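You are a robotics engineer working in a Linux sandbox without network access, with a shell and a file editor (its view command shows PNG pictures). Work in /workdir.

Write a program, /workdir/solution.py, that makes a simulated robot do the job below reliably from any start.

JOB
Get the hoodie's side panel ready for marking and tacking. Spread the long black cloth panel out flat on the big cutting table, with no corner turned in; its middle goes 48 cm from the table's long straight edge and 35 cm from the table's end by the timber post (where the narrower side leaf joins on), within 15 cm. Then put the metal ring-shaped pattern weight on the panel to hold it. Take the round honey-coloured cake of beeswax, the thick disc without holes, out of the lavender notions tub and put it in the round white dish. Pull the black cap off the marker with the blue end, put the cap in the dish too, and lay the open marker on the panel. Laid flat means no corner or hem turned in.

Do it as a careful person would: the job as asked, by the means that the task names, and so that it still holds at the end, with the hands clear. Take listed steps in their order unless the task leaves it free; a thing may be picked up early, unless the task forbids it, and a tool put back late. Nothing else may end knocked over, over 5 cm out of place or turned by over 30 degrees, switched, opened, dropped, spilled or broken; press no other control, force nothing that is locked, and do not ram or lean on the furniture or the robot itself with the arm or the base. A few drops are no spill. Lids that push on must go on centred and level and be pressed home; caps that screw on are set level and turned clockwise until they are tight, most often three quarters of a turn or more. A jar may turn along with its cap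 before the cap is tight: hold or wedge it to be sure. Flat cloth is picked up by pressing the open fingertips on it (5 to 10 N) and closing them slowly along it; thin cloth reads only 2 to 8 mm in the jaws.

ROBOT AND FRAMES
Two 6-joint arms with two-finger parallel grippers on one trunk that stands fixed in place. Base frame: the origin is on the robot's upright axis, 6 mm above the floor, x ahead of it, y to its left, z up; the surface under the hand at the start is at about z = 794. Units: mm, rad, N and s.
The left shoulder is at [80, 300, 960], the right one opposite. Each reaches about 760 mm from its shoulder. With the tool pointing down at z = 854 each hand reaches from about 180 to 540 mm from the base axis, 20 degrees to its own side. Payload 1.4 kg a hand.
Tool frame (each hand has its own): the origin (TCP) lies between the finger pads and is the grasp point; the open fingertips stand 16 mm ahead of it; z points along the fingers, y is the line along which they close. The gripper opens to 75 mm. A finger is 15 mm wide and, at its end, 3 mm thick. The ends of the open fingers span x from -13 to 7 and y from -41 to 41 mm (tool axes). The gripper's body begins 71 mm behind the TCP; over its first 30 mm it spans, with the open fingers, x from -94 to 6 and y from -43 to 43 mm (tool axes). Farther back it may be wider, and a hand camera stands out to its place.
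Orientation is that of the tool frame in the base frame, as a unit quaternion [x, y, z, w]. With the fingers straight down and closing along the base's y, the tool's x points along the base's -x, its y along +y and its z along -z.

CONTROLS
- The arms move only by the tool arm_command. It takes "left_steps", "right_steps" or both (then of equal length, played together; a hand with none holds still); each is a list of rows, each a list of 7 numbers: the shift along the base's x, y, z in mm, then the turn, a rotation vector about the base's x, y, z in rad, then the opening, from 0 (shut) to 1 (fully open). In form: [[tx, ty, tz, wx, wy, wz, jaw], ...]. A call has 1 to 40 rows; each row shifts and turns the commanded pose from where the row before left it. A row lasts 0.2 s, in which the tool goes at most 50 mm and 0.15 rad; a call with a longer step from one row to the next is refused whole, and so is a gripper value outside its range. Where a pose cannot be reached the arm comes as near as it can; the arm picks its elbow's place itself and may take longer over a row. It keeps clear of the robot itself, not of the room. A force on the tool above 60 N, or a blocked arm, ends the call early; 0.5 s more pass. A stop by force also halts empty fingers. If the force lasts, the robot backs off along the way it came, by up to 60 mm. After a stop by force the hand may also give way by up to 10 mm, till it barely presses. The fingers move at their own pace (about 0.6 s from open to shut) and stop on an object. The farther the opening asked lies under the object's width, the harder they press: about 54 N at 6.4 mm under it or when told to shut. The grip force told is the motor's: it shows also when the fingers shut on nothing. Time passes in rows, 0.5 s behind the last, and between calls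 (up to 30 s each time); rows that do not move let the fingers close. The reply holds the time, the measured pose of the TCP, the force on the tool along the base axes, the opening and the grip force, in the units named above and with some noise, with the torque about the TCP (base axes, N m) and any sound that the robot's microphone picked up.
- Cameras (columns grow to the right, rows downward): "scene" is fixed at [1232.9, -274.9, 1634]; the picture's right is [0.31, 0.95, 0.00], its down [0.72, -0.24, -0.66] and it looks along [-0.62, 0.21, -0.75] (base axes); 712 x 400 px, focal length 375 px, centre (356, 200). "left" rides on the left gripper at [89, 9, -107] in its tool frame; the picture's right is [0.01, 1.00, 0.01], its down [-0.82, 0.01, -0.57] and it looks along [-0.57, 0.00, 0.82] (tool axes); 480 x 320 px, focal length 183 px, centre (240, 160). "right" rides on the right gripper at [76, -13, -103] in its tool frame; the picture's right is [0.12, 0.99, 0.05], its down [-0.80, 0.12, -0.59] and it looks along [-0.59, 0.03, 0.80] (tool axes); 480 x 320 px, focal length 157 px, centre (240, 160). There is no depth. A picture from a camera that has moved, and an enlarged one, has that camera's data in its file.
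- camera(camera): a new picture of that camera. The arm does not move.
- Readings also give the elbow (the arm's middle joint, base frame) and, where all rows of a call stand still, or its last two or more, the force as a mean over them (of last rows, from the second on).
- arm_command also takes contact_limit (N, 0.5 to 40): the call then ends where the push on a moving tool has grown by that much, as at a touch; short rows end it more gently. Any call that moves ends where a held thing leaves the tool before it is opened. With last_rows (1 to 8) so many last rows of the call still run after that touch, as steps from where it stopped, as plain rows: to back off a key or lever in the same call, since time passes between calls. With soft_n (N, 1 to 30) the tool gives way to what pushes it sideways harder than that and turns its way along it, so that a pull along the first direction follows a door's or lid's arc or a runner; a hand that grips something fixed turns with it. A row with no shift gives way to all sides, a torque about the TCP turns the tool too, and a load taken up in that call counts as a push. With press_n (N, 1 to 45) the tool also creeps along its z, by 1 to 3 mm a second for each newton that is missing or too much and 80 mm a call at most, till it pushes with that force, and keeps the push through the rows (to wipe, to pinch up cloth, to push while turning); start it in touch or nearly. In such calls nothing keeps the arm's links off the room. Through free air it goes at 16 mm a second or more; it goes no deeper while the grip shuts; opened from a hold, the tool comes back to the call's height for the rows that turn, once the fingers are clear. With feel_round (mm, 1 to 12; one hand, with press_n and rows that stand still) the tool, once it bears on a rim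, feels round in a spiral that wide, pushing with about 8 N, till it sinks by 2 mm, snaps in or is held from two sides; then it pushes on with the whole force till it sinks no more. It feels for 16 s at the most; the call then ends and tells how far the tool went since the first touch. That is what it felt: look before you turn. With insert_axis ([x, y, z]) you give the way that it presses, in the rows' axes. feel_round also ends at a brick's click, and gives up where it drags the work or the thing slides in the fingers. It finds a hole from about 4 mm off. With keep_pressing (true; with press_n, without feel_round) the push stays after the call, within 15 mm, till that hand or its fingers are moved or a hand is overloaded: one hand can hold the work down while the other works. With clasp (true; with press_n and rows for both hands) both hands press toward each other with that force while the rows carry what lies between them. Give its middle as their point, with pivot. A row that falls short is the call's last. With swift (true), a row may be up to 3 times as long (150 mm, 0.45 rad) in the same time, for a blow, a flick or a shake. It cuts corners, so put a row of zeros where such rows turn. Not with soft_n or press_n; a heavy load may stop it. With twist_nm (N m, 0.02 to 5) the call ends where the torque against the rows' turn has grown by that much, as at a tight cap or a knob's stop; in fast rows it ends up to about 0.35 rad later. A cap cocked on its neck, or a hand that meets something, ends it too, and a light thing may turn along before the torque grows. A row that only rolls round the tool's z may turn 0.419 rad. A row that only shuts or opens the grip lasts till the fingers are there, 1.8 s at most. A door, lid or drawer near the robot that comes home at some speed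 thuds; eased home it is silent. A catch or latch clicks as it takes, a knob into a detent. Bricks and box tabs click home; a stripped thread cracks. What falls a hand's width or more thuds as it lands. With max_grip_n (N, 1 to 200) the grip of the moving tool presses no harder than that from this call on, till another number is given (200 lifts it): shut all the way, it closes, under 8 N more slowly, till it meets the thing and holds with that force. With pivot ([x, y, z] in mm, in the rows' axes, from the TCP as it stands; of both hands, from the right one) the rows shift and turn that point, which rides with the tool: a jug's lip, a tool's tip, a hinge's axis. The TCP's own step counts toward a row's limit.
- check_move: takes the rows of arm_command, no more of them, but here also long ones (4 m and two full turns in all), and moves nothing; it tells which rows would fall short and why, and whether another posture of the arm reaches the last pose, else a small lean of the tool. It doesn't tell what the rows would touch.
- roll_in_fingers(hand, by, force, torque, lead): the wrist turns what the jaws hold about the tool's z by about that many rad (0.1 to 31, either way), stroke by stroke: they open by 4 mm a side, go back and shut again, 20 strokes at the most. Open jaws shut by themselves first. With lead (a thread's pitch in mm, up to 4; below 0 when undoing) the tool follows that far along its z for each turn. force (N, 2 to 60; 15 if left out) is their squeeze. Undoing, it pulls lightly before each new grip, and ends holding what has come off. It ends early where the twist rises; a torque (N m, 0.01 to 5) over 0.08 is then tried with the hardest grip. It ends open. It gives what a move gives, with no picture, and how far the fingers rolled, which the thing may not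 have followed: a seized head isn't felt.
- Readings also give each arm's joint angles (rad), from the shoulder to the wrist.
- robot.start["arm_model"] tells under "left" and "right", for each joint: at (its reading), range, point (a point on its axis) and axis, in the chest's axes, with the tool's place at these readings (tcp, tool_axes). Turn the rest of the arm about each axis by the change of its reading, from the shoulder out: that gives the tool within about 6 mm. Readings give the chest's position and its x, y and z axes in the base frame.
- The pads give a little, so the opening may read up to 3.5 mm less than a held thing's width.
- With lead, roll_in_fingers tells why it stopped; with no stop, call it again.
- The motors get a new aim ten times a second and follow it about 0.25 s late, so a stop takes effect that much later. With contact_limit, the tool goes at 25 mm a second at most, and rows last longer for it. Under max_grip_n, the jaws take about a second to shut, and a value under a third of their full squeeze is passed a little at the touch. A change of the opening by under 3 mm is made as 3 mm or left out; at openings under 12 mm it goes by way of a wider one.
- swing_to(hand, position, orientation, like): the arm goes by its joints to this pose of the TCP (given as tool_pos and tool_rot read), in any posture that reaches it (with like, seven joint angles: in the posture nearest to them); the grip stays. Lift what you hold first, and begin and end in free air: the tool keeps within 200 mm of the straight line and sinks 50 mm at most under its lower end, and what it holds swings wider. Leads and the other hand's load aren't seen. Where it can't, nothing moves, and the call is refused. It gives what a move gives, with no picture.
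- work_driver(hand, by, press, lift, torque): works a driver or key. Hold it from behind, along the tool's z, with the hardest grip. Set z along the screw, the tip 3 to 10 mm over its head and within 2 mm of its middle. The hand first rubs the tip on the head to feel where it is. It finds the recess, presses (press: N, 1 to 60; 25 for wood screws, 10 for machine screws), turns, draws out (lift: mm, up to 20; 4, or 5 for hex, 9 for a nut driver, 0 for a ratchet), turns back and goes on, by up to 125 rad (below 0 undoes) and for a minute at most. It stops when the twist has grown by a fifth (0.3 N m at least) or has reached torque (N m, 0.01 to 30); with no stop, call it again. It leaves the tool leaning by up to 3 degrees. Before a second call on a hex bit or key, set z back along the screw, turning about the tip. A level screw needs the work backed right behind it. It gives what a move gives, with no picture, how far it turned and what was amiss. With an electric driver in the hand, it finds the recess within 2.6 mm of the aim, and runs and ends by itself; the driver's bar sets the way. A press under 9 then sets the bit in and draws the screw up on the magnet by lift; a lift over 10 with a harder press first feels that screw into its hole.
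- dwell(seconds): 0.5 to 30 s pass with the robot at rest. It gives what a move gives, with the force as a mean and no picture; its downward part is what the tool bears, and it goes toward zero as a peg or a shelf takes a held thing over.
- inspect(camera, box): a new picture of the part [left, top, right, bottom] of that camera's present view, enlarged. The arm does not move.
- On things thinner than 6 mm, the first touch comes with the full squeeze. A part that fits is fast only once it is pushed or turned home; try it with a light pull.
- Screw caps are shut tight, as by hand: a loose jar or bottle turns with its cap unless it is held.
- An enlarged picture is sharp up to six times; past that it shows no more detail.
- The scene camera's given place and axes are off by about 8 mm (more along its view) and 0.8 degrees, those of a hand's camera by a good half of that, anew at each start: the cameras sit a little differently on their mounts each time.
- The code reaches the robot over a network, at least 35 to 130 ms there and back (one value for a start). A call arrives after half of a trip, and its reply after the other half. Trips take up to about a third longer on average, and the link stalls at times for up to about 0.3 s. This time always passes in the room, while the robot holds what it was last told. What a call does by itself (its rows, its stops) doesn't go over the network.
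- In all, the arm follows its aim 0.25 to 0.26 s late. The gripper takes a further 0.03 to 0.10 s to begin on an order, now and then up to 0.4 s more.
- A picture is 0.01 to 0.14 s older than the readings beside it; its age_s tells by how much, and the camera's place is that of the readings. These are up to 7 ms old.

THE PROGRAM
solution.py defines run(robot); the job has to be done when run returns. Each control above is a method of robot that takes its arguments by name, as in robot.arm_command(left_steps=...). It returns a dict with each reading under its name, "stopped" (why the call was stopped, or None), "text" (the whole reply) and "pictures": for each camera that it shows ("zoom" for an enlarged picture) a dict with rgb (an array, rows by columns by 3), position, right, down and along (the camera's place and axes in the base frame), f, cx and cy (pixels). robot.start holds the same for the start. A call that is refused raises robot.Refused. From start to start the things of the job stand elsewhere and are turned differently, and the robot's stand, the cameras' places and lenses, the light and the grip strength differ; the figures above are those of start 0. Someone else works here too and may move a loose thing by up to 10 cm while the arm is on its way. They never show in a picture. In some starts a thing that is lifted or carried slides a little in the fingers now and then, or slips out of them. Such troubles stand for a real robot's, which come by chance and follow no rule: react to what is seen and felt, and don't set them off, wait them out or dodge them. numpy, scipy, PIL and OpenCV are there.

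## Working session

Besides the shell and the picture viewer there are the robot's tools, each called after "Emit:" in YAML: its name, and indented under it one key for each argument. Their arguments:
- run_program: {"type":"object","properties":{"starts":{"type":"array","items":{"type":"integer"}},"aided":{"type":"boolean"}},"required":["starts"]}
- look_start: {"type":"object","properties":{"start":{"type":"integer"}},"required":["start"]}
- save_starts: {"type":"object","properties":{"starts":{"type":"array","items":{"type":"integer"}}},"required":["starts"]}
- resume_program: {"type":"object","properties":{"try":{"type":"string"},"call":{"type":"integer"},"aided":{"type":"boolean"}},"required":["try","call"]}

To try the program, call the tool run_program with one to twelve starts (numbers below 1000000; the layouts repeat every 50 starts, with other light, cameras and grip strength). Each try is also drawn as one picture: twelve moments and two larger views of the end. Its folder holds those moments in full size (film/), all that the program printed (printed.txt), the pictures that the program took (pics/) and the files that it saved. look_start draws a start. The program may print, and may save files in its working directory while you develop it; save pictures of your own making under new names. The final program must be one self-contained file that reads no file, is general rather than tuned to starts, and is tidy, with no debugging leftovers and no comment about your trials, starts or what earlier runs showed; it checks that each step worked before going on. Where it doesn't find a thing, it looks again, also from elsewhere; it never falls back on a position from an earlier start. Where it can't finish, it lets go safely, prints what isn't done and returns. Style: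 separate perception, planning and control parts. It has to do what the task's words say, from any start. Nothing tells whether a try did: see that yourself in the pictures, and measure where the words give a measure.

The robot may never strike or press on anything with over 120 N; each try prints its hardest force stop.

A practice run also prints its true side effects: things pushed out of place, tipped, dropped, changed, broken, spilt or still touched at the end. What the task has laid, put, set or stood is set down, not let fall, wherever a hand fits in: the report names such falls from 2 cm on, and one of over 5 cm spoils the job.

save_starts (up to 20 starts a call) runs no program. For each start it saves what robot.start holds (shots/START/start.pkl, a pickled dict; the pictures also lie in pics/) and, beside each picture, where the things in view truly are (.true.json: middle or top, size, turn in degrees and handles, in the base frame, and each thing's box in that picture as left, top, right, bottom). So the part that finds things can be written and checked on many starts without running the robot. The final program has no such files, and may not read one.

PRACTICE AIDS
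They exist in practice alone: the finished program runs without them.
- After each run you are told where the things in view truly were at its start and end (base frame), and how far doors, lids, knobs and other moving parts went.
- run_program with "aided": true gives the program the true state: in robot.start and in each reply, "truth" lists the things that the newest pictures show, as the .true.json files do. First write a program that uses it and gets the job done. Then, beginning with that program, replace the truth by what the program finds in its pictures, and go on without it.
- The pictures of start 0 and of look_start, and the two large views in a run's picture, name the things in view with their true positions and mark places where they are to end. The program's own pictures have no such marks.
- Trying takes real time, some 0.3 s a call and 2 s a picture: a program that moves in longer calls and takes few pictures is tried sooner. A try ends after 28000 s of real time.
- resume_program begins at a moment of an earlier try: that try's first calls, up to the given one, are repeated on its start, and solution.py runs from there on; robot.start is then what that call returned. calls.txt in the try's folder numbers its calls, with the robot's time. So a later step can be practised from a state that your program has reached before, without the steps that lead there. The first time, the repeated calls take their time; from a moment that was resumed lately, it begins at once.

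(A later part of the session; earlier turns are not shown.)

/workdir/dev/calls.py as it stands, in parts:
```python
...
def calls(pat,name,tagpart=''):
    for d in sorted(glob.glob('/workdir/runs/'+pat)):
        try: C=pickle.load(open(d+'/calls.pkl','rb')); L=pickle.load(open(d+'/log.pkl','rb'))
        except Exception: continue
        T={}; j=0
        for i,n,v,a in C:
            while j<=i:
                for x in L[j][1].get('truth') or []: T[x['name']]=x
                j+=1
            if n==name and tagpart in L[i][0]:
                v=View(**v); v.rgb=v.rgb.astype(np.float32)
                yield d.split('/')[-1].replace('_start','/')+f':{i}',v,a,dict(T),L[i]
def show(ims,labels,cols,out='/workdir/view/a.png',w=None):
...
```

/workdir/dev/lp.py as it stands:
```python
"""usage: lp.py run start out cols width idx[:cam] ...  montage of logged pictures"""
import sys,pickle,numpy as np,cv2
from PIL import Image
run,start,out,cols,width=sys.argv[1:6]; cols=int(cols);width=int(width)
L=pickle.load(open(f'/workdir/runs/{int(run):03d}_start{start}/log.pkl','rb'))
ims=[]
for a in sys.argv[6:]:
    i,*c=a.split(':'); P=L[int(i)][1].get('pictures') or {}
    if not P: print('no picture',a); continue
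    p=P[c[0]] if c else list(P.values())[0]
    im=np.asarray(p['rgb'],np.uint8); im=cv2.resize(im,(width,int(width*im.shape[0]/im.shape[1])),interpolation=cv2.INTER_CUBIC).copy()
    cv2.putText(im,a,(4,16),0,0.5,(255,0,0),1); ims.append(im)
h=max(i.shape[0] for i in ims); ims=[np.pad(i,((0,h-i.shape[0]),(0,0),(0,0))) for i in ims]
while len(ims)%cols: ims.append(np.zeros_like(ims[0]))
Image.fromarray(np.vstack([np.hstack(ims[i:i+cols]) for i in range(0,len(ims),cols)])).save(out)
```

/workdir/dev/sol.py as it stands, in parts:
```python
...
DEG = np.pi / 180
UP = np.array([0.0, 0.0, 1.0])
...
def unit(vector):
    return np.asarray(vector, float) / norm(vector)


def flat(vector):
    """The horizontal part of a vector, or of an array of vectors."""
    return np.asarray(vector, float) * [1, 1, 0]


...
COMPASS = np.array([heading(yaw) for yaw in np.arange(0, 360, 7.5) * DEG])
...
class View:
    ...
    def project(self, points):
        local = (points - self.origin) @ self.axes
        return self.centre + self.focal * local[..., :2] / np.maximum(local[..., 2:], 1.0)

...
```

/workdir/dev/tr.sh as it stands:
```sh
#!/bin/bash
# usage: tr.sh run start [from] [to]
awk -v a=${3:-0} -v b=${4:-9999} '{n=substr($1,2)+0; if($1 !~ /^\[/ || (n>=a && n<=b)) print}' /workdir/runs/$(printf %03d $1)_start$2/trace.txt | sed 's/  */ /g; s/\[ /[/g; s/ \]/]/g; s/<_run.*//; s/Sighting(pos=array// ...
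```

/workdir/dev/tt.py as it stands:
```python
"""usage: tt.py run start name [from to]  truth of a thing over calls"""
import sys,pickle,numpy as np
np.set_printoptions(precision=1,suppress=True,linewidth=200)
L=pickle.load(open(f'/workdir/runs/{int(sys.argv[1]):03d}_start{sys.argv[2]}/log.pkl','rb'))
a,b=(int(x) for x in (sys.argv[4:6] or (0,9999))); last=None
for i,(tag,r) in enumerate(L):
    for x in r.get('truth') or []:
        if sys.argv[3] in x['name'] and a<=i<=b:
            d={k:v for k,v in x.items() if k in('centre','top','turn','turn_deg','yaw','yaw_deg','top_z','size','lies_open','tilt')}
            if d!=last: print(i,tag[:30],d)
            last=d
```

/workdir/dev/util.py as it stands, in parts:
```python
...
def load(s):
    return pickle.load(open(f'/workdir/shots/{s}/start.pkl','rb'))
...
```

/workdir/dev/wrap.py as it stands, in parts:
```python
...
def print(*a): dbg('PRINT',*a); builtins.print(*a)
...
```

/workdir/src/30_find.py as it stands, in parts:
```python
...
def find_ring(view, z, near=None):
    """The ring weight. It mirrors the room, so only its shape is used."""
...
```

Emit:
run_program:
  starts: [10,101,113,117,125,129,131,135]
  aided: true

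```text
start 10: the program ran to its end; ended at 263 s after 206 calls; force stops 0; side effects: none; picture: runs/018_start10/film.png
truly, at the start (base frame, mm): black side panel middle [530.0, -507.0, 804.0], its own corners [[363.0, -442.0, 804.0], [358.0, -553.0, 804.0], [695.0, -566.0, 804.0], [700.0, -454.0, 804.0]], 100% lying open; left end of the cutting table top [779.0, -269.0, 803.0], turned -91.0 degrees; pattern weight middle [530.0, -287.0, 807.0], turned 158.0 degrees; cake of beeswax middle [523.0, -5.0, 815.0], turned -91.0 degrees; sorting dish top [489.0, -162.0, 810.0], turned -81.0 degrees; fabric marker middle [374.0, -384.0, 810.0], turned -102.0 degrees; spool of thread middle [446.0, 208.0, 832.0], turned -84.0 degrees; marker cap middle [321.0, -371.0, 810.0], turned -102.0 degrees; spool of thread middle [502.0, 231.0, 832.0], turned -84.0 degrees; spool of thread middle [438.0, 167.0, 832.0], turned -84.0 degrees; spool of thread middle [390.0, 154.0, 832.0], turned -84.0 degrees; thread cone middle [499.0, 183.0, 852.0], turned -84.0 degrees; sorting dish middle [489.0, -162.0, 821.0], turned -81.0 degrees; reel of ribbon middle [561.0, 217.0, 814.0], turned -84.0 degrees; thread cone middle [418.0, 104.0, 852.0], turned -84.0 degrees; card of bias binding middle [484.0, 108.0, 812.0], turned -76.0 degrees
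truly, at the end (base frame, mm): black side panel middle [665.0, -338.0, 804.0], its own corners [[500.0, -406.0, 804.0], [574.0, -490.0, 804.0], [824.0, -266.0, 804.0], [750.0, -181.0, 804.0]], 100% lying open; left end of the cutting table top [779.0, -269.0, 803.0], turned -91.0 degrees; pattern weight middle [654.0, -339.0, 809.0], turned 95.0 degrees; cake of beeswax middle [510.0, -170.0, 818.0], turned -114.0 degrees; sorting dish top [497.0, -170.0, 810.0], turned -79.0 degrees; fabric marker middle [579.0, -405.0, 813.0], turned -9.0 degrees; spool of thread middle [446.0, 208.0, 832.0], turned -84.0 degrees; spool of thread middle [502.0, 231.0, 832.0], turned -84.0 degrees; spool of thread middle [390.0, 155.0, 832.0], turned -84.0 degrees; spool of thread middle [438.0, 168.0, 832.0], turned -84.0 degrees; thread cone middle [499.0, 184.0, 852.0], turned -84.0 degrees; thread cone middle [418.0, 104.0, 852.0], turned -84.0 degrees; reel of ribbon middle [561.0, 218.0, 814.0], turned -84.0 degrees
weighting the panel: the fingers shut to 0 mm, which is not the ring weight

start 101: the program ran to its end; ended at 213 s after 167 calls; force stops 3, the hardest at 62 N; side effects: pattern weight lies mostly off the cloth; marker blue lies mostly off the cloth; picture: runs/018_start101/film.png
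truly, at the start (base frame, mm): black side panel middle [446.0, -496.0, 795.0], its own corners [[284.0, -420.0, 795.0], [271.0, -531.0, 795.0], [606.0, -565.0, 795.0], [619.0, -454.0, 795.0]], 100% lying open; left end of the cutting table top [710.0, -275.0, 794.0], turned -94.0 degrees; pattern weight middle [270.0, -174.0, 798.0], turned -91.0 degrees; cake of beeswax middle [467.0, -7.0, 806.0], turned -75.0 degrees; sorting dish top [416.0, -164.0, 801.0], turned -101.0 degrees; fabric marker middle [292.0, -359.0, 801.0], turned -86.0 degrees; spool of thread middle [372.0, 177.0, 823.0], turned -96.0 degrees; marker cap middle [237.0, -362.0, 801.0], turned -86.0 degrees; spool of thread middle [439.0, 217.0, 823.0], turned -96.0 degrees; spool of thread middle [422.0, 180.0, 823.0], turned -96.0 degrees; thread cone middle [388.0, 122.0, 843.0], turned -96.0 degrees; sorting dish middle [416.0, -164.0, 812.0], turned -101.0 degrees; thread cone middle [485.0, 182.0, 843.0], turned -96.0 degrees; spool of thread middle [498.0, 228.0, 823.0], turned -96.0 degrees; spare button middle [329.0, 106.0, 799.0], turned -96.0 degrees; thimble middle [361.0, 76.0, 808.0], turned -96.0 degrees
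truly, at the end (base frame, mm): black side panel middle [652.0, -317.0, 795.0], its own corners [[481.0, -264.0, 795.0], [483.0, -376.0, 795.0], [821.0, -363.0, 795.0], [817.0, -251.0, 795.0]], 100% lying open; left end of the cutting table top [710.0, -275.0, 794.0], turned -94.0 degrees; pattern weight middle [270.0, -174.0, 798.0], turned -91.0 degrees; cake of beeswax middle [467.0, -7.0, 806.0], turned -75.0 degrees; sorting dish top [416.0, -164.0, 801.0], turned -101.0 degrees; fabric marker middle [292.0, -359.0, 801.0], turned -86.0 degrees; marker cap middle [237.0, -362.0, 801.0], turned -86.0 degrees; spool of thread middle [439.0, 217.0, 823.0], turned -96.0 degrees; spool of thread middle [372.0, 177.0, 823.0], turned -96.0 degrees; spool of thread middle [422.0, 180.0, 823.0], turned -96.0 degrees; spool of thread middle [498.0, 228.0, 823.0], turned -96.0 degrees; thread cone middle [485.0, 182.0, 843.0], turned -96.0 degrees; thread cone middle [388.0, 122.0, 843.0], turned -96.0 degrees
weighting the panel: an arm fell short of its aim
weighting the panel: stopped in row 1 (right hand): the force on the tool passed its limit at 62 N (the readings are from after the stop); the commanded pose is now the measured one
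weighting the panel: the fingers shut to 70 mm, which is not the ring weight
weighting the panel: stopped in row 1 (right hand): the force on the tool passed its limit at 62 N (the readings are from after the stop); the commanded pose is now the measured one
weighting the panel: stopped in row 1 (right hand): the force on the tool passed its limit at 60 N (the readings are from after the stop); the commanded pose is now the measured one
Not done: weighting the panel, putting the beeswax in the dish, pulling the cap off, putting the cap in the dish, laying the marker on the panel

start 113: the program ran to its end; ended at 314 s after 251 calls; force stops 0; side effects: none; picture: runs/018_start113/film.png
truly, at the start (base frame, mm): black side panel middle [447.0, -431.0, 795.0], its own corners [[280.0, -366.0, 795.0], [275.0, -478.0, 795.0], [612.0, -490.0, 795.0], [617.0, -378.0, 795.0]], 100% lying open; left end of the cutting table top [695.0, -193.0, 793.0], turned -91.0 degrees; pattern weight middle [280.0, -150.0, 797.0], turned 78.0 degrees; cake of beeswax middle [430.0, 62.0, 805.0], turned -72.0 degrees; sorting dish top [400.0, -96.0, 800.0], turned -102.0 degrees; fabric marker middle [301.0, -297.0, 801.0], turned -90.0 degrees; spool of thread middle [324.0, 240.0, 822.0], turned -93.0 degrees; thread cone middle [344.0, 186.0, 842.0], turned -93.0 degrees; spool of thread middle [388.0, 284.0, 822.0], turned -93.0 degrees; spool of thread middle [373.0, 246.0, 822.0], turned -93.0 degrees; thread cone middle [437.0, 252.0, 842.0], turned -93.0 degrees; spool of thread middle [447.0, 298.0, 822.0], turned -93.0 degrees; marker cap middle [246.0, -296.0, 801.0], turned -90.0 degrees; spare button middle [286.0, 167.0, 799.0], turned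 -93.0 degrees; sorting dish middle [400.0, -96.0, 812.0], turned -102.0 degrees; thimble middle [319.0, 139.0, 808.0], turned -93.0 degrees
truly, at the end (base frame, mm): black side panel middle [590.0, -264.0, 795.0], its own corners [[415.0, -276.0, 795.0], [461.0, -378.0, 795.0], [756.0, -261.0, 795.0], [726.0, -153.0, 795.0]], 100% lying open; left end of the cutting table top [695.0, -193.0, 793.0], turned -91.0 degrees; pattern weight middle [585.0, -261.0, 800.0], turned 30.0 degrees; cake of beeswax middle [411.0, -99.0, 808.0], turned -47.0 degrees; sorting dish top [405.0, -108.0, 800.0], turned -101.0 degrees; fabric marker middle [501.0, -306.0, 804.0], turned -100.0 degrees; spool of thread middle [389.0, 284.0, 822.0], turned -93.0 degrees; spool of thread middle [324.0, 240.0, 822.0], turned -93.0 degrees; spool of thread middle [374.0, 246.0, 822.0], turned -93.0 degrees; spool of thread middle [447.0, 298.0, 822.0], turned -93.0 degrees; thread cone middle [437.0, 252.0, 842.0], turned -93.0 degrees; thread cone middle [344.0, 186.0, 842.0], turned -93.0 degrees; spare button middle [286.0, 167.0, 799.0], turned -93.0 degrees; reel of ribbon middle [503.0, 276.0, 804.0], turned -93.0 degrees; card of bias binding middle [410.0, 180.0, 803.0], turned -85.0 degrees; thimble middle [320.0, 139.0, 808.0], turned -93.0 degrees
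spreading the panel: not right yet
pulling the cap off: the cap is not to be seen on the held marker
pulling the cap off: the fingers shut to 0 mm, which is not the cap
pulling the cap off: the cap is not to be seen on the held marker

start 117: the program ran to its end; ended at 301 s after 219 calls; force stops 0; side effects: none; picture: runs/018_start117/film.png
truly, at the start (base frame, mm): black side panel middle [494.0, -554.0, 809.0], its own corners [[327.0, -489.0, 809.0], [322.0, -601.0, 809.0], [659.0, -612.0, 809.0], [664.0, -500.0, 809.0]], 100% lying open; left end of the cutting table top [742.0, -315.0, 807.0], turned -90.0 degrees; pattern weight middle [472.0, -423.0, 811.0], turned -17.0 degrees; cake of beeswax middle [502.0, -71.0, 819.0], turned 122.0 degrees; sorting dish top [443.0, -232.0, 814.0], turned -109.0 degrees; fabric marker middle [333.0, -430.0, 815.0], turned -110.0 degrees; sorting dish middle [443.0, -232.0, 825.0], turned -109.0 degrees; spool of thread middle [471.0, 164.0, 836.0], turned -81.0 degrees; spool of thread middle [416.0, 138.0, 836.0], turned -81.0 degrees; marker cap middle [282.0, -410.0, 815.0], turned -110.0 degrees; thread cone middle [470.0, 116.0, 856.0], turned -81.0 degrees; spool of thread middle [409.0, 97.0, 836.0], turned -81.0 degrees; reel of ribbon middle [530.0, 153.0, 818.0], turned -81.0 degrees; spool of thread middle [362.0, 82.0, 836.0], turned -81.0 degrees; chalk pencil middle [482.0, -103.0, 817.0], turned 101.0 degrees; big purple bead middle [460.0, -88.0, 820.0], turned -81.0 degrees
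truly, at the end (base frame, mm): black side panel middle [701.0, -357.0, 809.0], its own corners [[539.0, -430.0, 809.0], [615.0, -513.0, 809.0], [857.0, -279.0, 809.0], [781.0, -198.0, 809.0]], 100% lying open; left end of the cutting table top [742.0, -315.0, 807.0], turned -90.0 degrees; pattern weight middle [704.0, -349.0, 814.0], turned 7.0 degrees; cake of beeswax middle [437.0, -213.0, 822.0], turned 52.0 degrees; sorting dish top [440.0, -204.0, 814.0], turned -105.0 degrees; fabric marker middle [637.0, -413.0, 817.0], turned -16.0 degrees; spool of thread middle [416.0, 138.0, 836.0], turned -81.0 degrees; spool of thread middle [471.0, 164.0, 836.0], turned -81.0 degrees; spool of thread middle [362.0, 82.0, 836.0], turned -81.0 degrees; spool of thread middle [409.0, 97.0, 836.0], turned -81.0 degrees
putting the cap in the dish: an arm fell short of its aim
putting the cap in the dish: an arm fell short of its aim
putting the cap in the dish: an arm fell short of its aim
putting the cap in the dish: the cap is out of the left hand's reach

start 125: the program ran to its end; ended at 260 s after 188 calls; force stops 0; side effects: none; picture: runs/018_start125/film.png
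truly, at the start (base frame, mm): black side panel middle [548.0, -392.0, 802.0], its own corners [[374.0, -347.0, 802.0], [382.0, -459.0, 802.0], [718.0, -430.0, 802.0], [710.0, -318.0, 802.0]], 100% lying open; left end of the cutting table top [765.0, -125.0, 800.0], turned -84.0 degrees; pattern weight middle [340.0, -221.0, 804.0], turned 111.0 degrees; cake of beeswax middle [494.0, 101.0, 812.0], turned 36.0 degrees; sorting dish top [482.0, -69.0, 807.0], turned -90.0 degrees; fabric marker middle [370.0, -280.0, 808.0], turned -89.0 degrees; thread cone middle [437.0, 282.0, 849.0], turned -73.0 degrees; spool of thread middle [381.0, 296.0, 829.0], turned -73.0 degrees; spool of thread middle [431.0, 330.0, 829.0], turned -73.0 degrees; spool of thread middle [380.0, 255.0, 829.0], turned -73.0 degrees; spool of thread middle [335.0, 234.0, 829.0], turned -73.0 degrees; marker cap middle [316.0, -279.0, 808.0], turned -89.0 degrees; thread cone middle [371.0, 189.0, 849.0], turned -73.0 degrees; reel of ribbon middle [492.0, 327.0, 811.0], turned -73.0 degrees; card of bias binding middle [435.0, 205.0, 810.0], turned -65.0 degrees; notions tub middle [475.0, 208.0, 826.0], turned -73.0 degrees
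truly, at the end (base frame, mm): black side panel middle [679.0, -174.0, 802.0], its own corners [[506.0, -222.0, 802.0], [569.0, -315.0, 802.0], [845.0, -121.0, 802.0], [781.0, -29.0, 802.0]], 100% lying open; left end of the cutting table top [765.0, -125.0, 800.0], turned -84.0 degrees; pattern weight middle [664.0, -166.0, 807.0], turned -162.0 degrees; cake of beeswax middle [500.0, -74.0, 819.0], turned 27.0 degrees; sorting dish top [483.0, -64.0, 807.0], turned -90.0 degrees; fabric marker middle [577.0, -224.0, 811.0], turned -14.0 degrees; spool of thread middle [381.0, 296.0, 829.0], turned -73.0 degrees; spool of thread middle [431.0, 330.0, 829.0], turned -73.0 degrees; spool of thread middle [380.0, 255.0, 829.0], turned -73.0 degrees; thread cone middle [437.0, 282.0, 849.0], turned -73.0 degrees; spool of thread middle [335.0, 234.0, 829.0], turned -73.0 degrees; reel of ribbon middle [492.0, 327.0, 811.0], turned -73.0 degrees; thread cone middle [372.0, 189.0, 849.0], turned -73.0 degrees; card of bias binding middle [436.0, 205.0, 810.0], turned -65.0 degrees; reel of ribbon middle [556.0, 310.0, 814.0], turned -73.0 degrees; card of bias binding middle [516.0, 250.0, 810.0], turned 11.0 degrees

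start 129: the program ran to its end; ended at 302 s after 222 calls; force stops 0; side effects: none; picture: runs/018_start129/film.png
truly, at the start (base frame, mm): black side panel middle [520.0, -388.0, 797.0], its own corners [[350.0, -332.0, 797.0], [350.0, -444.0, 797.0], [687.0, -438.0, 797.0], [687.0, -326.0, 797.0]], 100% lying open; left end of the cutting table top [756.0, -138.0, 796.0], turned -88.0 degrees; pattern weight middle [359.0, -197.0, 800.0], turned -146.0 degrees; cake of beeswax middle [505.0, 115.0, 808.0], turned -178.0 degrees; sorting dish top [462.0, -48.0, 803.0], turned -75.0 degrees; fabric marker middle [356.0, -258.0, 803.0], turned -86.0 degrees; spool of thread middle [339.0, 238.0, 825.0], turned -70.0 degrees; spool of thread middle [381.0, 303.0, 825.0], turned -70.0 degrees; spool of thread middle [382.0, 262.0, 825.0], turned -70.0 degrees; thread cone middle [378.0, 196.0, 845.0], turned -70.0 degrees; thread cone middle [438.0, 292.0, 845.0], turned -70.0 degrees; spool of thread middle [429.0, 339.0, 825.0], turned -70.0 degrees; spare button middle [332.0, 155.0, 801.0], turned -70.0 degrees; marker cap middle [301.0, -261.0, 803.0], turned -86.0 degrees; card of bias binding middle [441.0, 215.0, 805.0], turned -62.0 degrees; thimble middle [374.0, 143.0, 810.0], turned -70.0 degrees
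truly, at the end (base frame, mm): black side panel middle [681.0, -197.0, 797.0], its own corners [[506.0, -231.0, 797.0], [560.0, -328.0, 797.0], [852.0, -158.0, 797.0], [796.0, -61.0, 797.0]], 100% lying open; left end of the cutting table top [756.0, -138.0, 796.0], turned -88.0 degrees; pattern weight middle [679.0, -201.0, 802.0], turned 135.0 degrees; cake of beeswax middle [473.0, -56.0, 811.0], turned 80.0 degrees; sorting dish top [465.0, -47.0, 803.0], turned -73.0 degrees; fabric marker middle [585.0, -246.0, 806.0], turned -22.0 degrees; spool of thread middle [381.0, 303.0, 825.0], turned -70.0 degrees; spool of thread middle [430.0, 339.0, 825.0], turned -70.0 degrees; thread cone middle [438.0, 292.0, 845.0], turned -70.0 degrees; spool of thread middle [382.0, 262.0, 825.0], turned -70.0 degrees; reel of ribbon middle [490.0, 340.0, 807.0], turned -70.0 degrees; thread cone middle [378.0, 195.0, 845.0], turned -70.0 degrees; card of bias binding middle [441.0, 215.0, 805.0], turned -62.0 degrees; reel of ribbon middle [556.0, 327.0, 810.0], turned -70.0 degrees; spare button middle [332.0, 155.0, 801.0], turned -70.0 degrees; card of bias binding middle [519.0, 264.0, 805.0], turned 14.0 degrees
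truly, parts that move: top left chest drawer slides from 0 (shut) to 323 (open) mm: 0 at the start, 0 to 0 on the way, 0 at the end
measuring out the panel's place: the right hand does not see the panel
putting the beeswax in the dish: the fingers shut to 0 mm, which is not the beeswax

start 131: the program ran to its end; ended at 267 s after 188 calls; force stops 0; side effects: none; picture: runs/018_start131/film.png
truly, at the start (base frame, mm): black side panel middle [536.0, -432.0, 800.0], its own corners [[363.0, -383.0, 800.0], [369.0, -495.0, 800.0], [705.0, -475.0, 800.0], [700.0, -363.0, 800.0]], 100% lying open; left end of the cutting table top [761.0, -172.0, 799.0], turned -85.0 degrees; pattern weight middle [350.0, -102.0, 802.0], turned 37.0 degrees; cake of beeswax middle [503.0, 61.0, 810.0], turned 171.0 degrees; sorting dish top [457.0, -97.0, 805.0], turned -87.0 degrees; fabric marker middle [378.0, -325.0, 806.0], turned -89.0 degrees; spool of thread middle [432.0, 288.0, 827.0], turned -71.0 degrees; spool of thread middle [383.0, 253.0, 827.0], turned -71.0 degrees; thread cone middle [440.0, 240.0, 847.0], turned -71.0 degrees; spool of thread middle [383.0, 212.0, 827.0], turned -71.0 degrees; marker cap middle [324.0, -325.0, 806.0], turned -89.0 degrees; reel of ribbon middle [492.0, 287.0, 809.0], turned -71.0 degrees; spool of thread middle [339.0, 188.0, 827.0], turned -71.0 degrees; thread cone middle [377.0, 145.0, 847.0], turned -71.0 degrees; card of bias binding middle [440.0, 164.0, 808.0], turned -63.0 degrees; card of bias binding middle [519.0, 211.0, 808.0], turned 13.0 degrees
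truly, at the end (base frame, mm): black side panel middle [667.0, -216.0, 800.0], its own corners [[512.0, -302.0, 800.0], [595.0, -378.0, 800.0], [817.0, -128.0, 800.0], [735.0, -51.0, 800.0]], 100% lying open; left end of the cutting table top [761.0, -172.0, 799.0], turned -85.0 degrees; pattern weight middle [662.0, -227.0, 805.0], turned 21.0 degrees; cake of beeswax middle [474.0, -102.0, 813.0], turned 149.0 degrees; sorting dish top [465.0, -95.0, 805.0], turned -88.0 degrees; fabric marker middle [696.0, -194.0, 809.0], turned 16.0 degrees; spool of thread middle [432.0, 288.0, 827.0], turned -71.0 degrees; thread cone middle [440.0, 241.0, 847.0], turned -71.0 degrees; spool of thread middle [383.0, 212.0, 827.0], turned -71.0 degrees; spool of thread middle [339.0, 188.0, 827.0], turned -71.0 degrees; reel of ribbon middle [492.0, 287.0, 809.0], turned -71.0 degrees; thread cone middle [377.0, 145.0, 847.0], turned -71.0 degrees; reel of ribbon middle [558.0, 272.0, 812.0], turned -71.0 degrees; card of bias binding middle [440.0, 164.0, 808.0], turned -63.0 degrees; card of bias binding middle [519.0, 211.0, 808.0], turned 13.0 degrees; spare button middle [330.0, 106.0, 804.0], turned -71.0 degrees
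truly, parts that move: top left chest drawer slides from 0 (shut) to 323 (open) mm: 0 at the start, 0 to 0 on the way, 0 at the end

start 135: the program ran to its end; ended at 243 s after 187 calls; force stops 0; side effects: none; picture: runs/018_start135/film.png
truly, at the start (base frame, mm): black side panel middle [463.0, -350.0, 806.0], its own corners [[304.0, -267.0, 806.0], [287.0, -377.0, 806.0], [621.0, -425.0, 806.0], [638.0, -315.0, 806.0]], 100% lying open; left end of the cutting table top [736.0, -139.0, 804.0], turned -97.0 degrees; pattern weight middle [391.0, -135.0, 808.0], turned 163.0 degrees; cake of beeswax middle [492.0, 141.0, 816.0], turned 143.0 degrees; sorting dish top [471.0, -19.0, 811.0], turned -100.0 degrees; fabric marker middle [335.0, -197.0, 812.0], turned -100.0 degrees; thread cone middle [436.0, 282.0, 853.0], turned -106.0 degrees; spool of thread middle [429.0, 339.0, 833.0], turned -106.0 degrees; spare button middle [375.0, 276.0, 810.0], turned -106.0 degrees; thimble middle [402.0, 242.0, 819.0], turned -106.0 degrees; spare button middle [371.0, 243.0, 810.0], turned -76.0 degrees; spool of thread middle [479.0, 333.0, 833.0], turned -106.0 degrees; card of bias binding middle [499.0, 261.0, 814.0], turned -98.0 degrees; spool of thread middle [502.0, 367.0, 833.0], turned -106.0 degrees; ribbed plastic tag middle [427.0, 193.0, 810.0], turned -131.0 degrees; thread cone middle [542.0, 325.0, 853.0], turned -106.0 degrees
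truly, at the end (base frame, mm): black side panel middle [666.0, -176.0, 806.0], its own corners [[488.0, -184.0, 806.0], [528.0, -289.0, 806.0], [840.0, -162.0, 806.0], [799.0, -58.0, 806.0]], 100% lying open; left end of the cutting table top [736.0, -139.0, 804.0], turned -97.0 degrees; pattern weight middle [673.0, -173.0, 811.0], turned 111.0 degrees; cake of beeswax middle [483.0, -29.0, 821.0], turned 102.0 degrees; sorting dish top [473.0, -18.0, 811.0], turned -97.0 degrees; fabric marker middle [592.0, -205.0, 815.0], turned -38.0 degrees; spool of thread middle [429.0, 339.0, 833.0], turned -106.0 degrees; spare button middle [375.0, 276.0, 810.0], turned -106.0 degrees; thread cone middle [436.0, 282.0, 853.0], turned -106.0 degrees; spool of thread middle [479.0, 333.0, 833.0], turned -106.0 degrees; spool of thread middle [502.0, 367.0, 833.0], turned -106.0 degrees; thimble middle [402.0, 242.0, 819.0], turned -106.0 degrees; thread cone middle [542.0, 325.0, 853.0], turned -106.0 degrees; spool of thread middle [562.0, 368.0, 833.0], turned -106.0 degrees; card of bias binding middle [499.0, 261.0, 814.0], turned -98.0 degrees; ribbed plastic tag middle [427.0, 193.0, 810.0], turned -131.0 degrees
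```

```bash
cd /workdir && python dev/sum.py 18; W=110 dev/tr.sh 18 10 39 54 | cut -c1-110; python dev/tt.py 18 10 weight 0 80 | cut -c1-80; echo;  W=170 dev/tr.sh 18 101 40 72 | grep -v "sink"
```

```text
10 miss 133/ 346 132 | calNone 4 | rim .31 .37 | held .64 | pull 14 | dish 10 23 | None  | heard pop | 61:weight21@grip/fetch
101 miss 72/ 338 72 | calNone 1 | rim  | held  | pull  | dish  | None  | heard  | 
113 miss 127/ 343 80 80 80 130 | calNone 0 | rim .33 .32 | held .43 .47 .34 .46 | pull 20 | dish 9 23 | None  | heard pop | 230:dish11@open_to/put_in_dish
117 miss 59/ 347 57 | calNone 0 | rim .33 .39 .41 .38 .29 | held .68 | pull 25 | dish 8 52 11 | None  | heard pop | 193:dish24@move/get_clear
125 miss 99/ 339 98 | calNone 1 | rim .27 .42 | held .75 | pull 14 | dish 10 21 | None table_end wax | heard pop | 
129 miss 95/ 344 96 | calNone 0 | rim .34 .44 | held .75 | pull 14 | dish 184 10 30 | None panel panel panel | heard pop | 
131 miss 104/ 347 113 | calNone 0 | rim .36 .43 | held .59 | pull 28 | dish 9 17 | None wax | heard pop | 
135 miss 79/ 347 72 | calNone 1 | rim .32 .42 | held .79 | pull 14 | dish 11 27 | None wax | heard pop | 46:weight57@move/close_in
[39] t=49 r n=4 [530.3 -509. 832.] lag [30.1 -14.5 33.5] [-3.6 -7.7 -0.8] o 66.0 push<drag<spread_panel<attemp
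[41] t=58 r n=41 [674.8 -334. 836.6] lag [24.3 -15.1 47.7] [-2. -7. -0.8] o 66.0 push<drag<spread_panel<attemp
[42] t=60 r n=8 [674.9 -335.1 843.8] lag [0.1 -1.1 -0.8] [-0.2 -0.1 -0.3] o 66.0 lift_off<drag<spread_panel<at
[43] t=62 r n=4 [670.8 -335.3 876.4] lag [-0.9 -2.6 -6.] [-0.3 0.5 -0.6] o 66.0 move<lift_off<drag<spread_pane
[44] t=66 r n=21 [171.6 -601.3 998.2] lag [1.6 -1.3 -1.8] [0.2 0.4 0.1] o 66.0 travel<park<first_seen<see_pane
[45] find_panel (array([671. , -342.6, 817.9]), 42, 345, 37592)
[45] flat 1.4684175961488108 1.0008519701810437 miss 132.71562713278118 goal [785.9 -276.1 794.]
[46] find_ring ([537.7, -290.5, 824.9])
[47] t=72 r n=19 [533.5 -295.8 917.5] lag [-2.3 0.3 3.9] [-0.3 0.2 -0.4] o 75.0 travel<close_in<take<fetch<wei
[48] find_ring ([548.5, -288.2, 816.1])
[49] t=73 r n=2 [548.3 -296.3 870.9] lag [-0.6 -2.2 5.1] [-0.5 0.3 -0.1] o 75.0 move<travel<close_in<take<fetc
[50] find_ring ([545. , -287.5, 813.])
[51] t=74 r n=1 [544.3 -292.6 840.5] lag [0.6 -1.8 1.9] [-0.6 0.2 -0.1] o 75.0 move<travel<close_in<take<fetch
[52] find_ring ([539.2, -288.1, 813.3])
[53] t=76 r n=1 [535.2 -292. 836.9] lag [-1.5 -0.1 -7.1] [-0.5 1.1 -0.1] o 75.0 move<touch_down<take<fetch<wei
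[54] t=76 r n=1 [537.9 -292.4 835.8] lag [-1. 1.1 -5.2] [-0.3 1.1 0.1] o 75.0 move<touch_down<take<fetch<weigh
0 start {'centre': [530.0, -287.0, 807.0], 'size': [62.0, 62.0, 8.0], 'yaw': 158
61 grip<take<fetch<weight_panel {'centre': [511.0, -279.0, 807.0], 'size': [62.0

[40] t=62 r n=20 [170.2 -603. 997.8] lag [0.2 -3. -2.2] [-0.1 0.4 0.] o 66.0 travel<park<first_seen<see_panel<panel_is_spread<a
[41] find_panel (array([641.6, -335.3, 808.6]), 3, 336, 36204)
[41] flat 1.6665289765388138 1.0058901978217383 miss 72.41273359676413 goal [705.9 -301.9 794.]
[42] find_ring ([265.5, -195.7, 815.6])
[43] t=68 r n=23 [262.1 -201.8 903.9] lag [-0.2 -1.1 -0.4] [-0.3 0.3 -0.5] o 75.0 travel<close_in<take<fetch<weight_panel<attempt
[44] find_ring ([269. , -162.9, 818.])
[45] t=69 r n=1 [260.2 -167.5 904.9] lag [-5.4 -1.1 -2.] [0.1 0.3 0.1] o 75.0 move<travel<close_in<take<fetch<weight_panel<attem
[46] find_ring ([265.4, -158.1, 817.])
[47] t=70 r n=1 [266.1 -160.5 875.5] lag [-1.2 1.3 2.8] [0.5 -0.4 0.3] o 75.0 move<travel<close_in<take<fetch<weight_panel<attem
[48] find_ring ([262.5, -160.3, 816.4])
[49] t=71 r n=1 [257.9 -164.6 846.9] lag [-2.3 1.8 2.7] [0.5 -0.4 0.2] o 75.0 move<travel<close_in<take<fetch<weight_panel<attem
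[50] find_ring ([260.9, -166. , 816.4])
[51] t=73 r n=1 [259. -171. 846.1] lag [-0.7 1.5 -0.2] [0.1 -0.2 -0.1] o 75.0 move<touch_down<take<fetch<weight_panel<attempt
[52] t=74 r n=2 [258.5 -171.1 840.5] lag [0.4 1.1 3.2] [0.1 -0.2 -0.1] o 75.0 move<touch_down<take<fetch<weight_panel<attempt
[58] TEXT ["right hand out of reach, approached as far as the arm can: row 1 (row 1: the arm would meet the robot's body; short by 4.0 mm and 0.0 rad)"]
[58] PRINT weighting the panel: an arm fell short of its aim
[60] t=81 r n=3 [257.7 -171.1 821.1] lag [0.2 -0.2 -6.8] [0. 0.1 0.] o 75.0 lift_off<get_clear<attempt
[61] t=83 r n=5 [254.3 -173.1 863.7] lag [-3. -2.4 -13.] [-0.4 1.3 0.2] o 75.0 move<lift_off<get_clear<attempt
[62] t=88 r n=25 [169.9 -598.4 991.9] lag [-0.1 1.6 -8.1] [0.5 -0.5 0.1] o 75.0 travel<park<lying<is_on_panel<attempt
[63] find_ring ([265.7, -195.9, 815.6])
[64] find_panel (array([641.6, -335.3, 808.6]), 3, 336, 36196)
[64] on panel ring weight [228.4]
[65] find_ring ([265.8, -195.8, 815.6])
[66] t=94 r n=23 [262. -203.6 896.2] lag [-0.6 -2.8 -8.1] [-0.2 1. -0.6] o 75.0 travel<close_in<take<fetch<weight_panel<attempt
[67] find_ring ([268.7, -164.9, 818.7])
[68] t=96 r n=1 [264.9 -168.8 907.2] lag [-1.7 -1.5 -8.2] [0.1 0.6 -0.2] o 75.0 move<travel<close_in<take<fetch<weight_panel<attem
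[69] find_ring ([265.7, -160.3, 816.3])
[70] t=97 r n=1 [266.6 -165.3 872.8] lag [1.8 -1.2 -5.4] [0.1 0. 0.2] o 75.0 move<travel<close_in<take<fetch<weight_panel<attem
[71] find_ring ([264.1, -162.1, 815.6])
[72] t=98 r n=1 [261.5 -167.3 846.2] lag [1.9 -1.2 -5.4] [0.1 0.1 0.3] o 75.0 move<travel<close_in<take<fetch<weight_panel<attem
```

```bash
cd /workdir && W=80 dev/tr.sh 18 10 55 62;  awk '{n=substr($1,2)+0; if((n>=52&&n<=58)||(n>=73&&n<=80)) print}' runs/018_start101/trace.txt | sed 's/  */ /g; s/ T \[[^]]*\]//' | cut -c1-110; python - <<'E'
import pickle,numpy as np
L=pickle.load(open('runs/018_start101/log.pkl','rb'))
for i in (57,77): print(L[i][1]['right_joint angles'],L[i][1]['right_tool_rot'])
E
python dev/lp.py 18 101 view/a.png 2 480 50 58:right 58:scene 78:scene; python dev/lp.py 18 10 view/b.png 2 480 52
```

```text
[55] t=77 r n=1 [537.9 -292.7 832.9] lag [-0.6 1.7 -3.1] [-0.3 0.8 0.2] o 75.0 l
[56] t=78 r n=1 [537.9 -294.2 830.] lag [-0.2 0.9 -1.] [-0.1 0.6 0.2] o 75.0 lin
[57] t=79 r n=1 [538.1 -294.1 829.7] lag [0.4 0.6 3.7] [-0. 0.2 0.3] o 74.7 line
[58] t=79 r n=1 [538.1 -293.1 829.3] lag [0.9 1.3 8.3] [0.4 -0. -0.] o 74.7 line
[59] t=80 r n=1 [538. -292. 828.5] lag [1.4 2.8 12.5] [0.5 -0.3 0.] o 74.7 line<
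[60] t=81 r n=1 [538. -292.1 829.3] lag [1.4 2.7 7.3] [0.6 -0.3 -0.1] o 75.0 lin
[61] t=83 r n=4 [543.9 -293. 833.5] lag [7.3 1.8 11.5] [0.5 -1.8 -0.1] o 0.0 gri
[62] t=84 r n=1 [543.6 -293.3 832.9] lag [7. 1.5 10.9] [0.5 -1.7 -0.1] o 12.0 op
[62] PRINT weighting the panel: the fingers shut to 0 mm, which is not the ring 
[52] t=74 r n=2 [ 258.5 -171.1 840.5] lag [0.4 1.1 3.2] [ 0.1 -0.2 -0.1] F [-0.4 0.4 1.2] o 75.0 move<touch_do
[53] t=74 r n=1 [ 257.9 -171. 834.7] lag [0.6 0.9 2.4] [-0.1 -0.2 -0. ] F [-1. 0.5 3. ] o 75.0 line<sink<touch
[54] t=75 r n=1 [ 257.5 -171.2 829.8] lag [0.6 0.5 2.5] [ 0. -0.3 0.1] F [-0.2 0.3 2.4] o 75.0 line<sink<touch
[55] t=76 r n=1 [ 258.1 -170.6 825. ] lag [1.2 0.8 2.7] [ 0. -0.4 0.2] F [ 0.3 -0.1 2.8] o 75.0 line<sink<touc
[56] t=77 r n=1 [ 257.3 -171. 821.2] lag [1. 0.4 3.9] [ 0. -0.4 0.2] F [-1.1 0.5 3. ] o 75.0 line<sink<touch_d
[57] t=77 r n=1 [ 257.2 -170.4 820.2] lag [0.8 0.8 7.9] [ 0.1 -0.4 0.1] F [-8.8 -4.7 15.5] o 74.7 line<sink<to
[58] TEXT ["right hand out of reach, approached as far as the arm can: row 1 (row 1: the arm would meet the ro
[58] t=78 r n=1 [ 257.5 -170.9 819.9] lag [0. 0. 0.] [0. 0. 0.] F [-9.1 -4. 18.2] o 74.7 line<sink<touch_down<
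[58] PRINT weighting the panel: an arm fell short of its aim
[73] find_ring Sighting(pos=array([ 262.1, -167.1, 815.8]), axis=None, capped=False)
[74] t=100 r n=1 [ 257.9 -171.7 845.1] lag [ 0.5 -0.6 -8.7] [-0.2 0.6 0.1] F [2.2 2. 0.9] o 75.0 move<touch_do
[75] t=100 r n=2 [ 258.8 -171.7 839.2] lag [-0.1 -0. -5.9] [-0.2 0.3 0.1] F [0.2 1.5 2.1] o 75.0 move<touch_do
[76] t=101 r n=1 [ 259.9 -172.2 833.5] lag [ 0.6 -0.1 -6.6] [-0.3 0.1 -0.1] F [-1.1 0.6 1.6] o 75.0 line<sink<
[77] t=102 r n=1 [ 258.5 -172.7 826.8] lag [-0.4 -0.5 -8.3] [-0.5 0.2 0. ] F [-5.3 0.4 0.1] o 75.0 line<sink<t
[78] t=103 r n=1 [ 260.2 -172.6 823.4] lag [ 0.6 -0.7 -6.7] [-0.4 0.3 0. ] F [-1. 0.5 2.7] o 75.0 line<sink<to
[79] t=104 r n=1 [ 259.2 -172.5 820.8] lag [ 0.2 -0.9 -4.3] [-0.3 0.2 0.1] F [-4.2 -2.1 8.7] o 75.0 line<sink<
[80] t=104 r n=1 [ 259.4 -172.5 820.4] lag [ 0.3 -1. 0.3] [-0.2 0.3 -0.2] F [-5.4 -2.1 17.2] o 74.7 line<sink<
[0.476, -0.23, 0.0, 2.787, 0.037, 1.325, -0.382] [-0.428, 0.855, 0.131, 0.262]
[0.419, -0.222, 0.0, 2.733, 0.148, 1.213, -0.592] [-0.5, 0.816, 0.151, 0.249]
no picture 58:right
no picture 58:scene
no picture 78:scene
```

View /workdir/runs/018_start101/film.png

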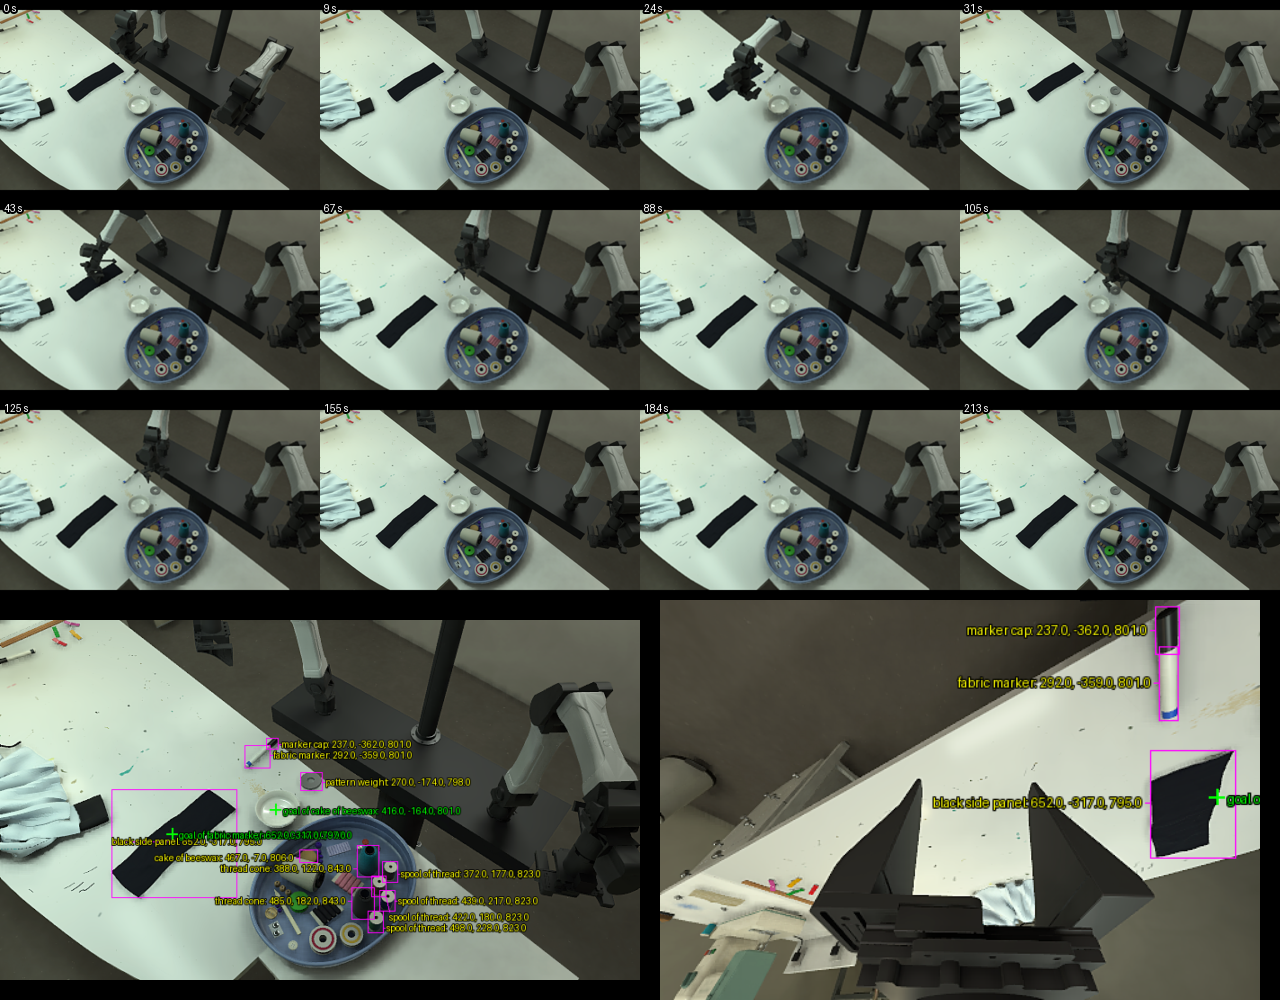

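```bash
cd /workdir && cat > dev/t_ring.py <<'E'
from calls import *
import time
def fit(view, guess, radii, doubt):
    right, down = np.gradient(cv2.GaussianBlur(np.log(view.rgb + 25), (0, 0), 1), axis=(1, 0))
    field = ((right + 1j * down) ** 2).mean(axis=2)
    field /= abs(field) + ndimage.gaussian_filter(abs(field), 3) + 0.008 ** 2
    field = (field - 0.6 * ndimage.gaussian_filter(field, 6)) * (view.hidden == 0)
    random, best = np.random.default_rng(0), np.zeros((1, 5))
    for spread in (1, 0.2, 0.15, 0.1, 0.05):
        tries = np.clip(random.choice(best, 10000) + random.uniform(-spread, spread, (10000, 5)), -1, 1)
        middles, leans = guess + tries[:, :3] * doubt, tries[:, 3:] * 9 * DEG
        spokes = COMPASS + (leans @ COMPASS[:, :2].T)[..., None] * UP
        scores=0
        for r,w in radii:
            pixels = view.project(middles[:, None] + r * spokes)
            along = (np.roll(pixels, 1, axis=1) - np.roll(pixels, -1, axis=1)) @ [1, 1j]
            edges = ndimage.map_coordinates(ndimage.gaussian_filter(field, 0.7 + 2 * spread),
                                        np.moveaxis(pixels[..., ::-1], -1, 0), order=1)
            scores = scores-w*np.real(edges * along.conj() / along).mean(axis=1)
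        best = tries[np.argsort(-scores)[:200]]
    k=scores.argmax()
    return middles[k],leans[k],scores[k],pixels[k]
ims=[];ls=[];cnt={}
for l,v,a,T,e in calls(sys.argv[1],'find_ring','hand_view'):
    k=l.split(':')[0]; cnt[k]=cnt.get(k,0)+1
    if cnt[k]>3: continue
    r=find_ring(v,*a)
    if not r: continue
    R=Rotation.from_quat(e[1]['right_tool_rot']).as_matrix(); side=R[:2,1]; fw=-unit(flat(R[:,0]))[:2]
    m,lean,s,px=fit(v,r.pos,[(10.5,0.25),(30.7,0.75)],10)
    print(l,round(v.origin[2]-a[0]),r.pos,m-r.pos,'roll',round(lean@side/DEG,1),'pitch',round(lean@fw/DEG,1),round(s,2),'lat',round(m[:2]@side,1))
    im=cv2.resize(v.rgb,None,fx=2,fy=2,interpolation=cv2.INTER_CUBIC); px=px*2+0.5
    for q in px.round().astype(int): cv2.circle(im,tuple(q),0,(255,0,0),-1)
    c=px.mean(0).astype(int); im=np.pad(im,((100,100),(100,100),(0,0)))[c[1]+20:c[1]+180,c[0]:c[0]+200]
    ims+= [im]; ls+=[l]
show(ims[:24],ls,6)
E
cd dev; python t_ring.py '018*'
```

```text
Traceback (most recent call last):
  File "/workdir/dev/t_ring.py", line 29, in <module>
    R=Rotation.from_quat(e[1]['right_tool_rot']).as_matrix(); side=R[:2,1]; fw=-unit(flat(R[:,0]))[:2]
                         ~~~~^^^^^^^^^^^^^^^^^^
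KeyError: 'right_tool_rot'
```

View /workdir/view/a.png

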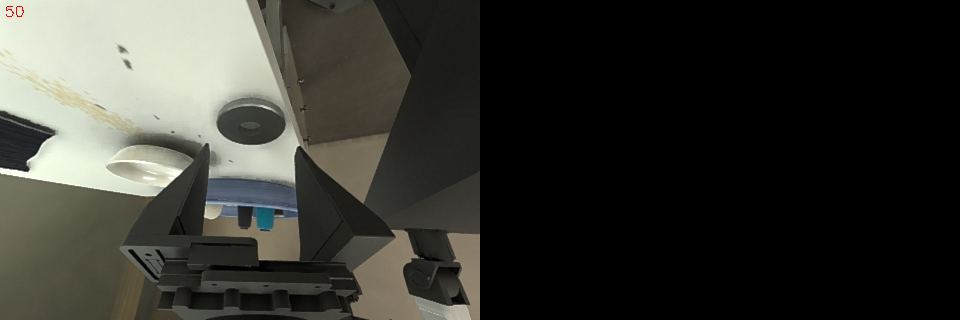

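```bash
cd /workdir/dev && sed -i "s/yield d.split('\/')\[-1\].replace('_start','\/')+f':{i}',v,a,dict(T),L\[i\]/yield d.split('\/')[-1].replace('_start','\/')+f':{i}',v,a,dict(T),(L[i][0],next(L[k][1] for k in range(i,-1,-1) if 'right_tool_rot' in L[k][1]))/" calls.py && python t_ring.py '018*'
```

```text
018/10:48 137 [ 548.5 -288.2  816.1] [ 1.6  4.9 -4.6] roll -5.6 pitch -0.3 0.47 lat -612.8
018/10:50 90 [ 545.  -287.5  813. ] [ 0.8  5.1 -3.5] roll -5.4 pitch 0.5 0.42 lat -607.3
018/10:52 59 [ 539.2 -288.1  813.3] [ 1.3  5.9 -2.6] roll -5.2 pitch 0.0 0.43 lat -602.7
018/101:44 126 [ 269.  -162.9  818. ] [ 2.7  6.1 -5. ] roll 0.7 pitch 2.7 0.47 lat -313.0
018/101:46 126 [ 265.4 -158.1  817. ] [ 2.5  4.4 -4.6] roll 1.0 pitch 2.9 0.47 lat -307.0
018/101:48 95 [ 262.5 -160.3  816.4] [ 3.1  5.1 -4.7] roll 2.1 pitch 3.0 0.48 lat -305.9
018/113:66 126 [ 283.6 -141.8  805.4] [ 0.7  1.6 -1.2] roll -1.1 pitch 0.4 0.48 lat -312.9
018/113:68 88 [ 282.9 -142.3  804.8] [ 0.6  1.7 -1.3] roll -1.3 pitch 0.9 0.47 lat -313.1
018/113:70 64 [ 281.2 -144.5  805.4] [ 1.5  4.1 -2.3] roll -1.1 pitch 0.8 0.41 lat -312.1
018/117:42 132 [ 473.3 -424.4  812.1] [ 2.6 -1.2 -2.3] roll -0.9 pitch -0.8 0.48 lat -176.3
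018/117:44 84 [ 471.8 -425.2  812.4] [ 0.7 -0.  -0.6] roll -0.9 pitch 0.2 0.43 lat -173.5
018/117:46 62 [ 470.6 -424.7  812.8] [ 2.7 -1.  -1.8] roll -1.2 pitch 1.0 0.44 lat -170.8
018/125:48 125 [ 334.9 -223.7  804.1] [ 1.4 -2.3 -1.4] roll -2.6 pitch -1.6 0.38 lat 258.9
018/125:50 89 [ 336.6 -222.8  804.7] [ 1.4 -1.9 -0.2] roll -2.7 pitch -3.1 0.36 lat 261.3
018/125:52 63 [ 337.6 -225.8  803.4] [ 2.  -2.2 -0.8] roll -2.5 pitch -1.2 0.36 lat 262.6
018/129:61 129 [ 359.7 -194.8  796.1] [ 0.3 -1.4  2. ] roll 1.2 pitch -3.4 0.5 lat -364.7
018/129:63 91 [ 360.2 -192.5  795.8] [ 0.3 -2.4  2.1] roll 1.3 pitch -3.0 0.48 lat -361.4
018/129:65 61 [ 359.6 -191.9  796.5] [ 0.7 -1.5  1.5] roll 0.9 pitch -2.5 0.42 lat -361.1
018/131:41 123 [349.2 -93.6 819.7] [ 3.9  3.  -4.1] roll -1.6 pitch 1.6 0.42 lat -216.1
018/131:43 97 [346.5 -91.3 818.6] [ 5.3  2.7 -4.1] roll -0.5 pitch 2.2 0.41 lat -214.4
018/131:45 67 [345.  -90.8 816.5] [ 4.9  2.2 -2.1] roll -0.6 pitch 2.4 0.36 lat -215.5
018/135:45 124 [ 392.9 -133.2  805.5] [-0.9 -1.7  2.3] roll 0.5 pitch -3.7 0.49 lat -401.2
018/135:47 87 [ 338.3 -107.3  806.2] [-0.2 -0.5  0.5] roll -0.1 pitch -2.2 0.45 lat -341.2
018/135:49 119 [ 321.7 -100.5  805.7] [-0.2 -1.4  1.6] roll 0.5 pitch -2.6 0.51 lat -333.9
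```

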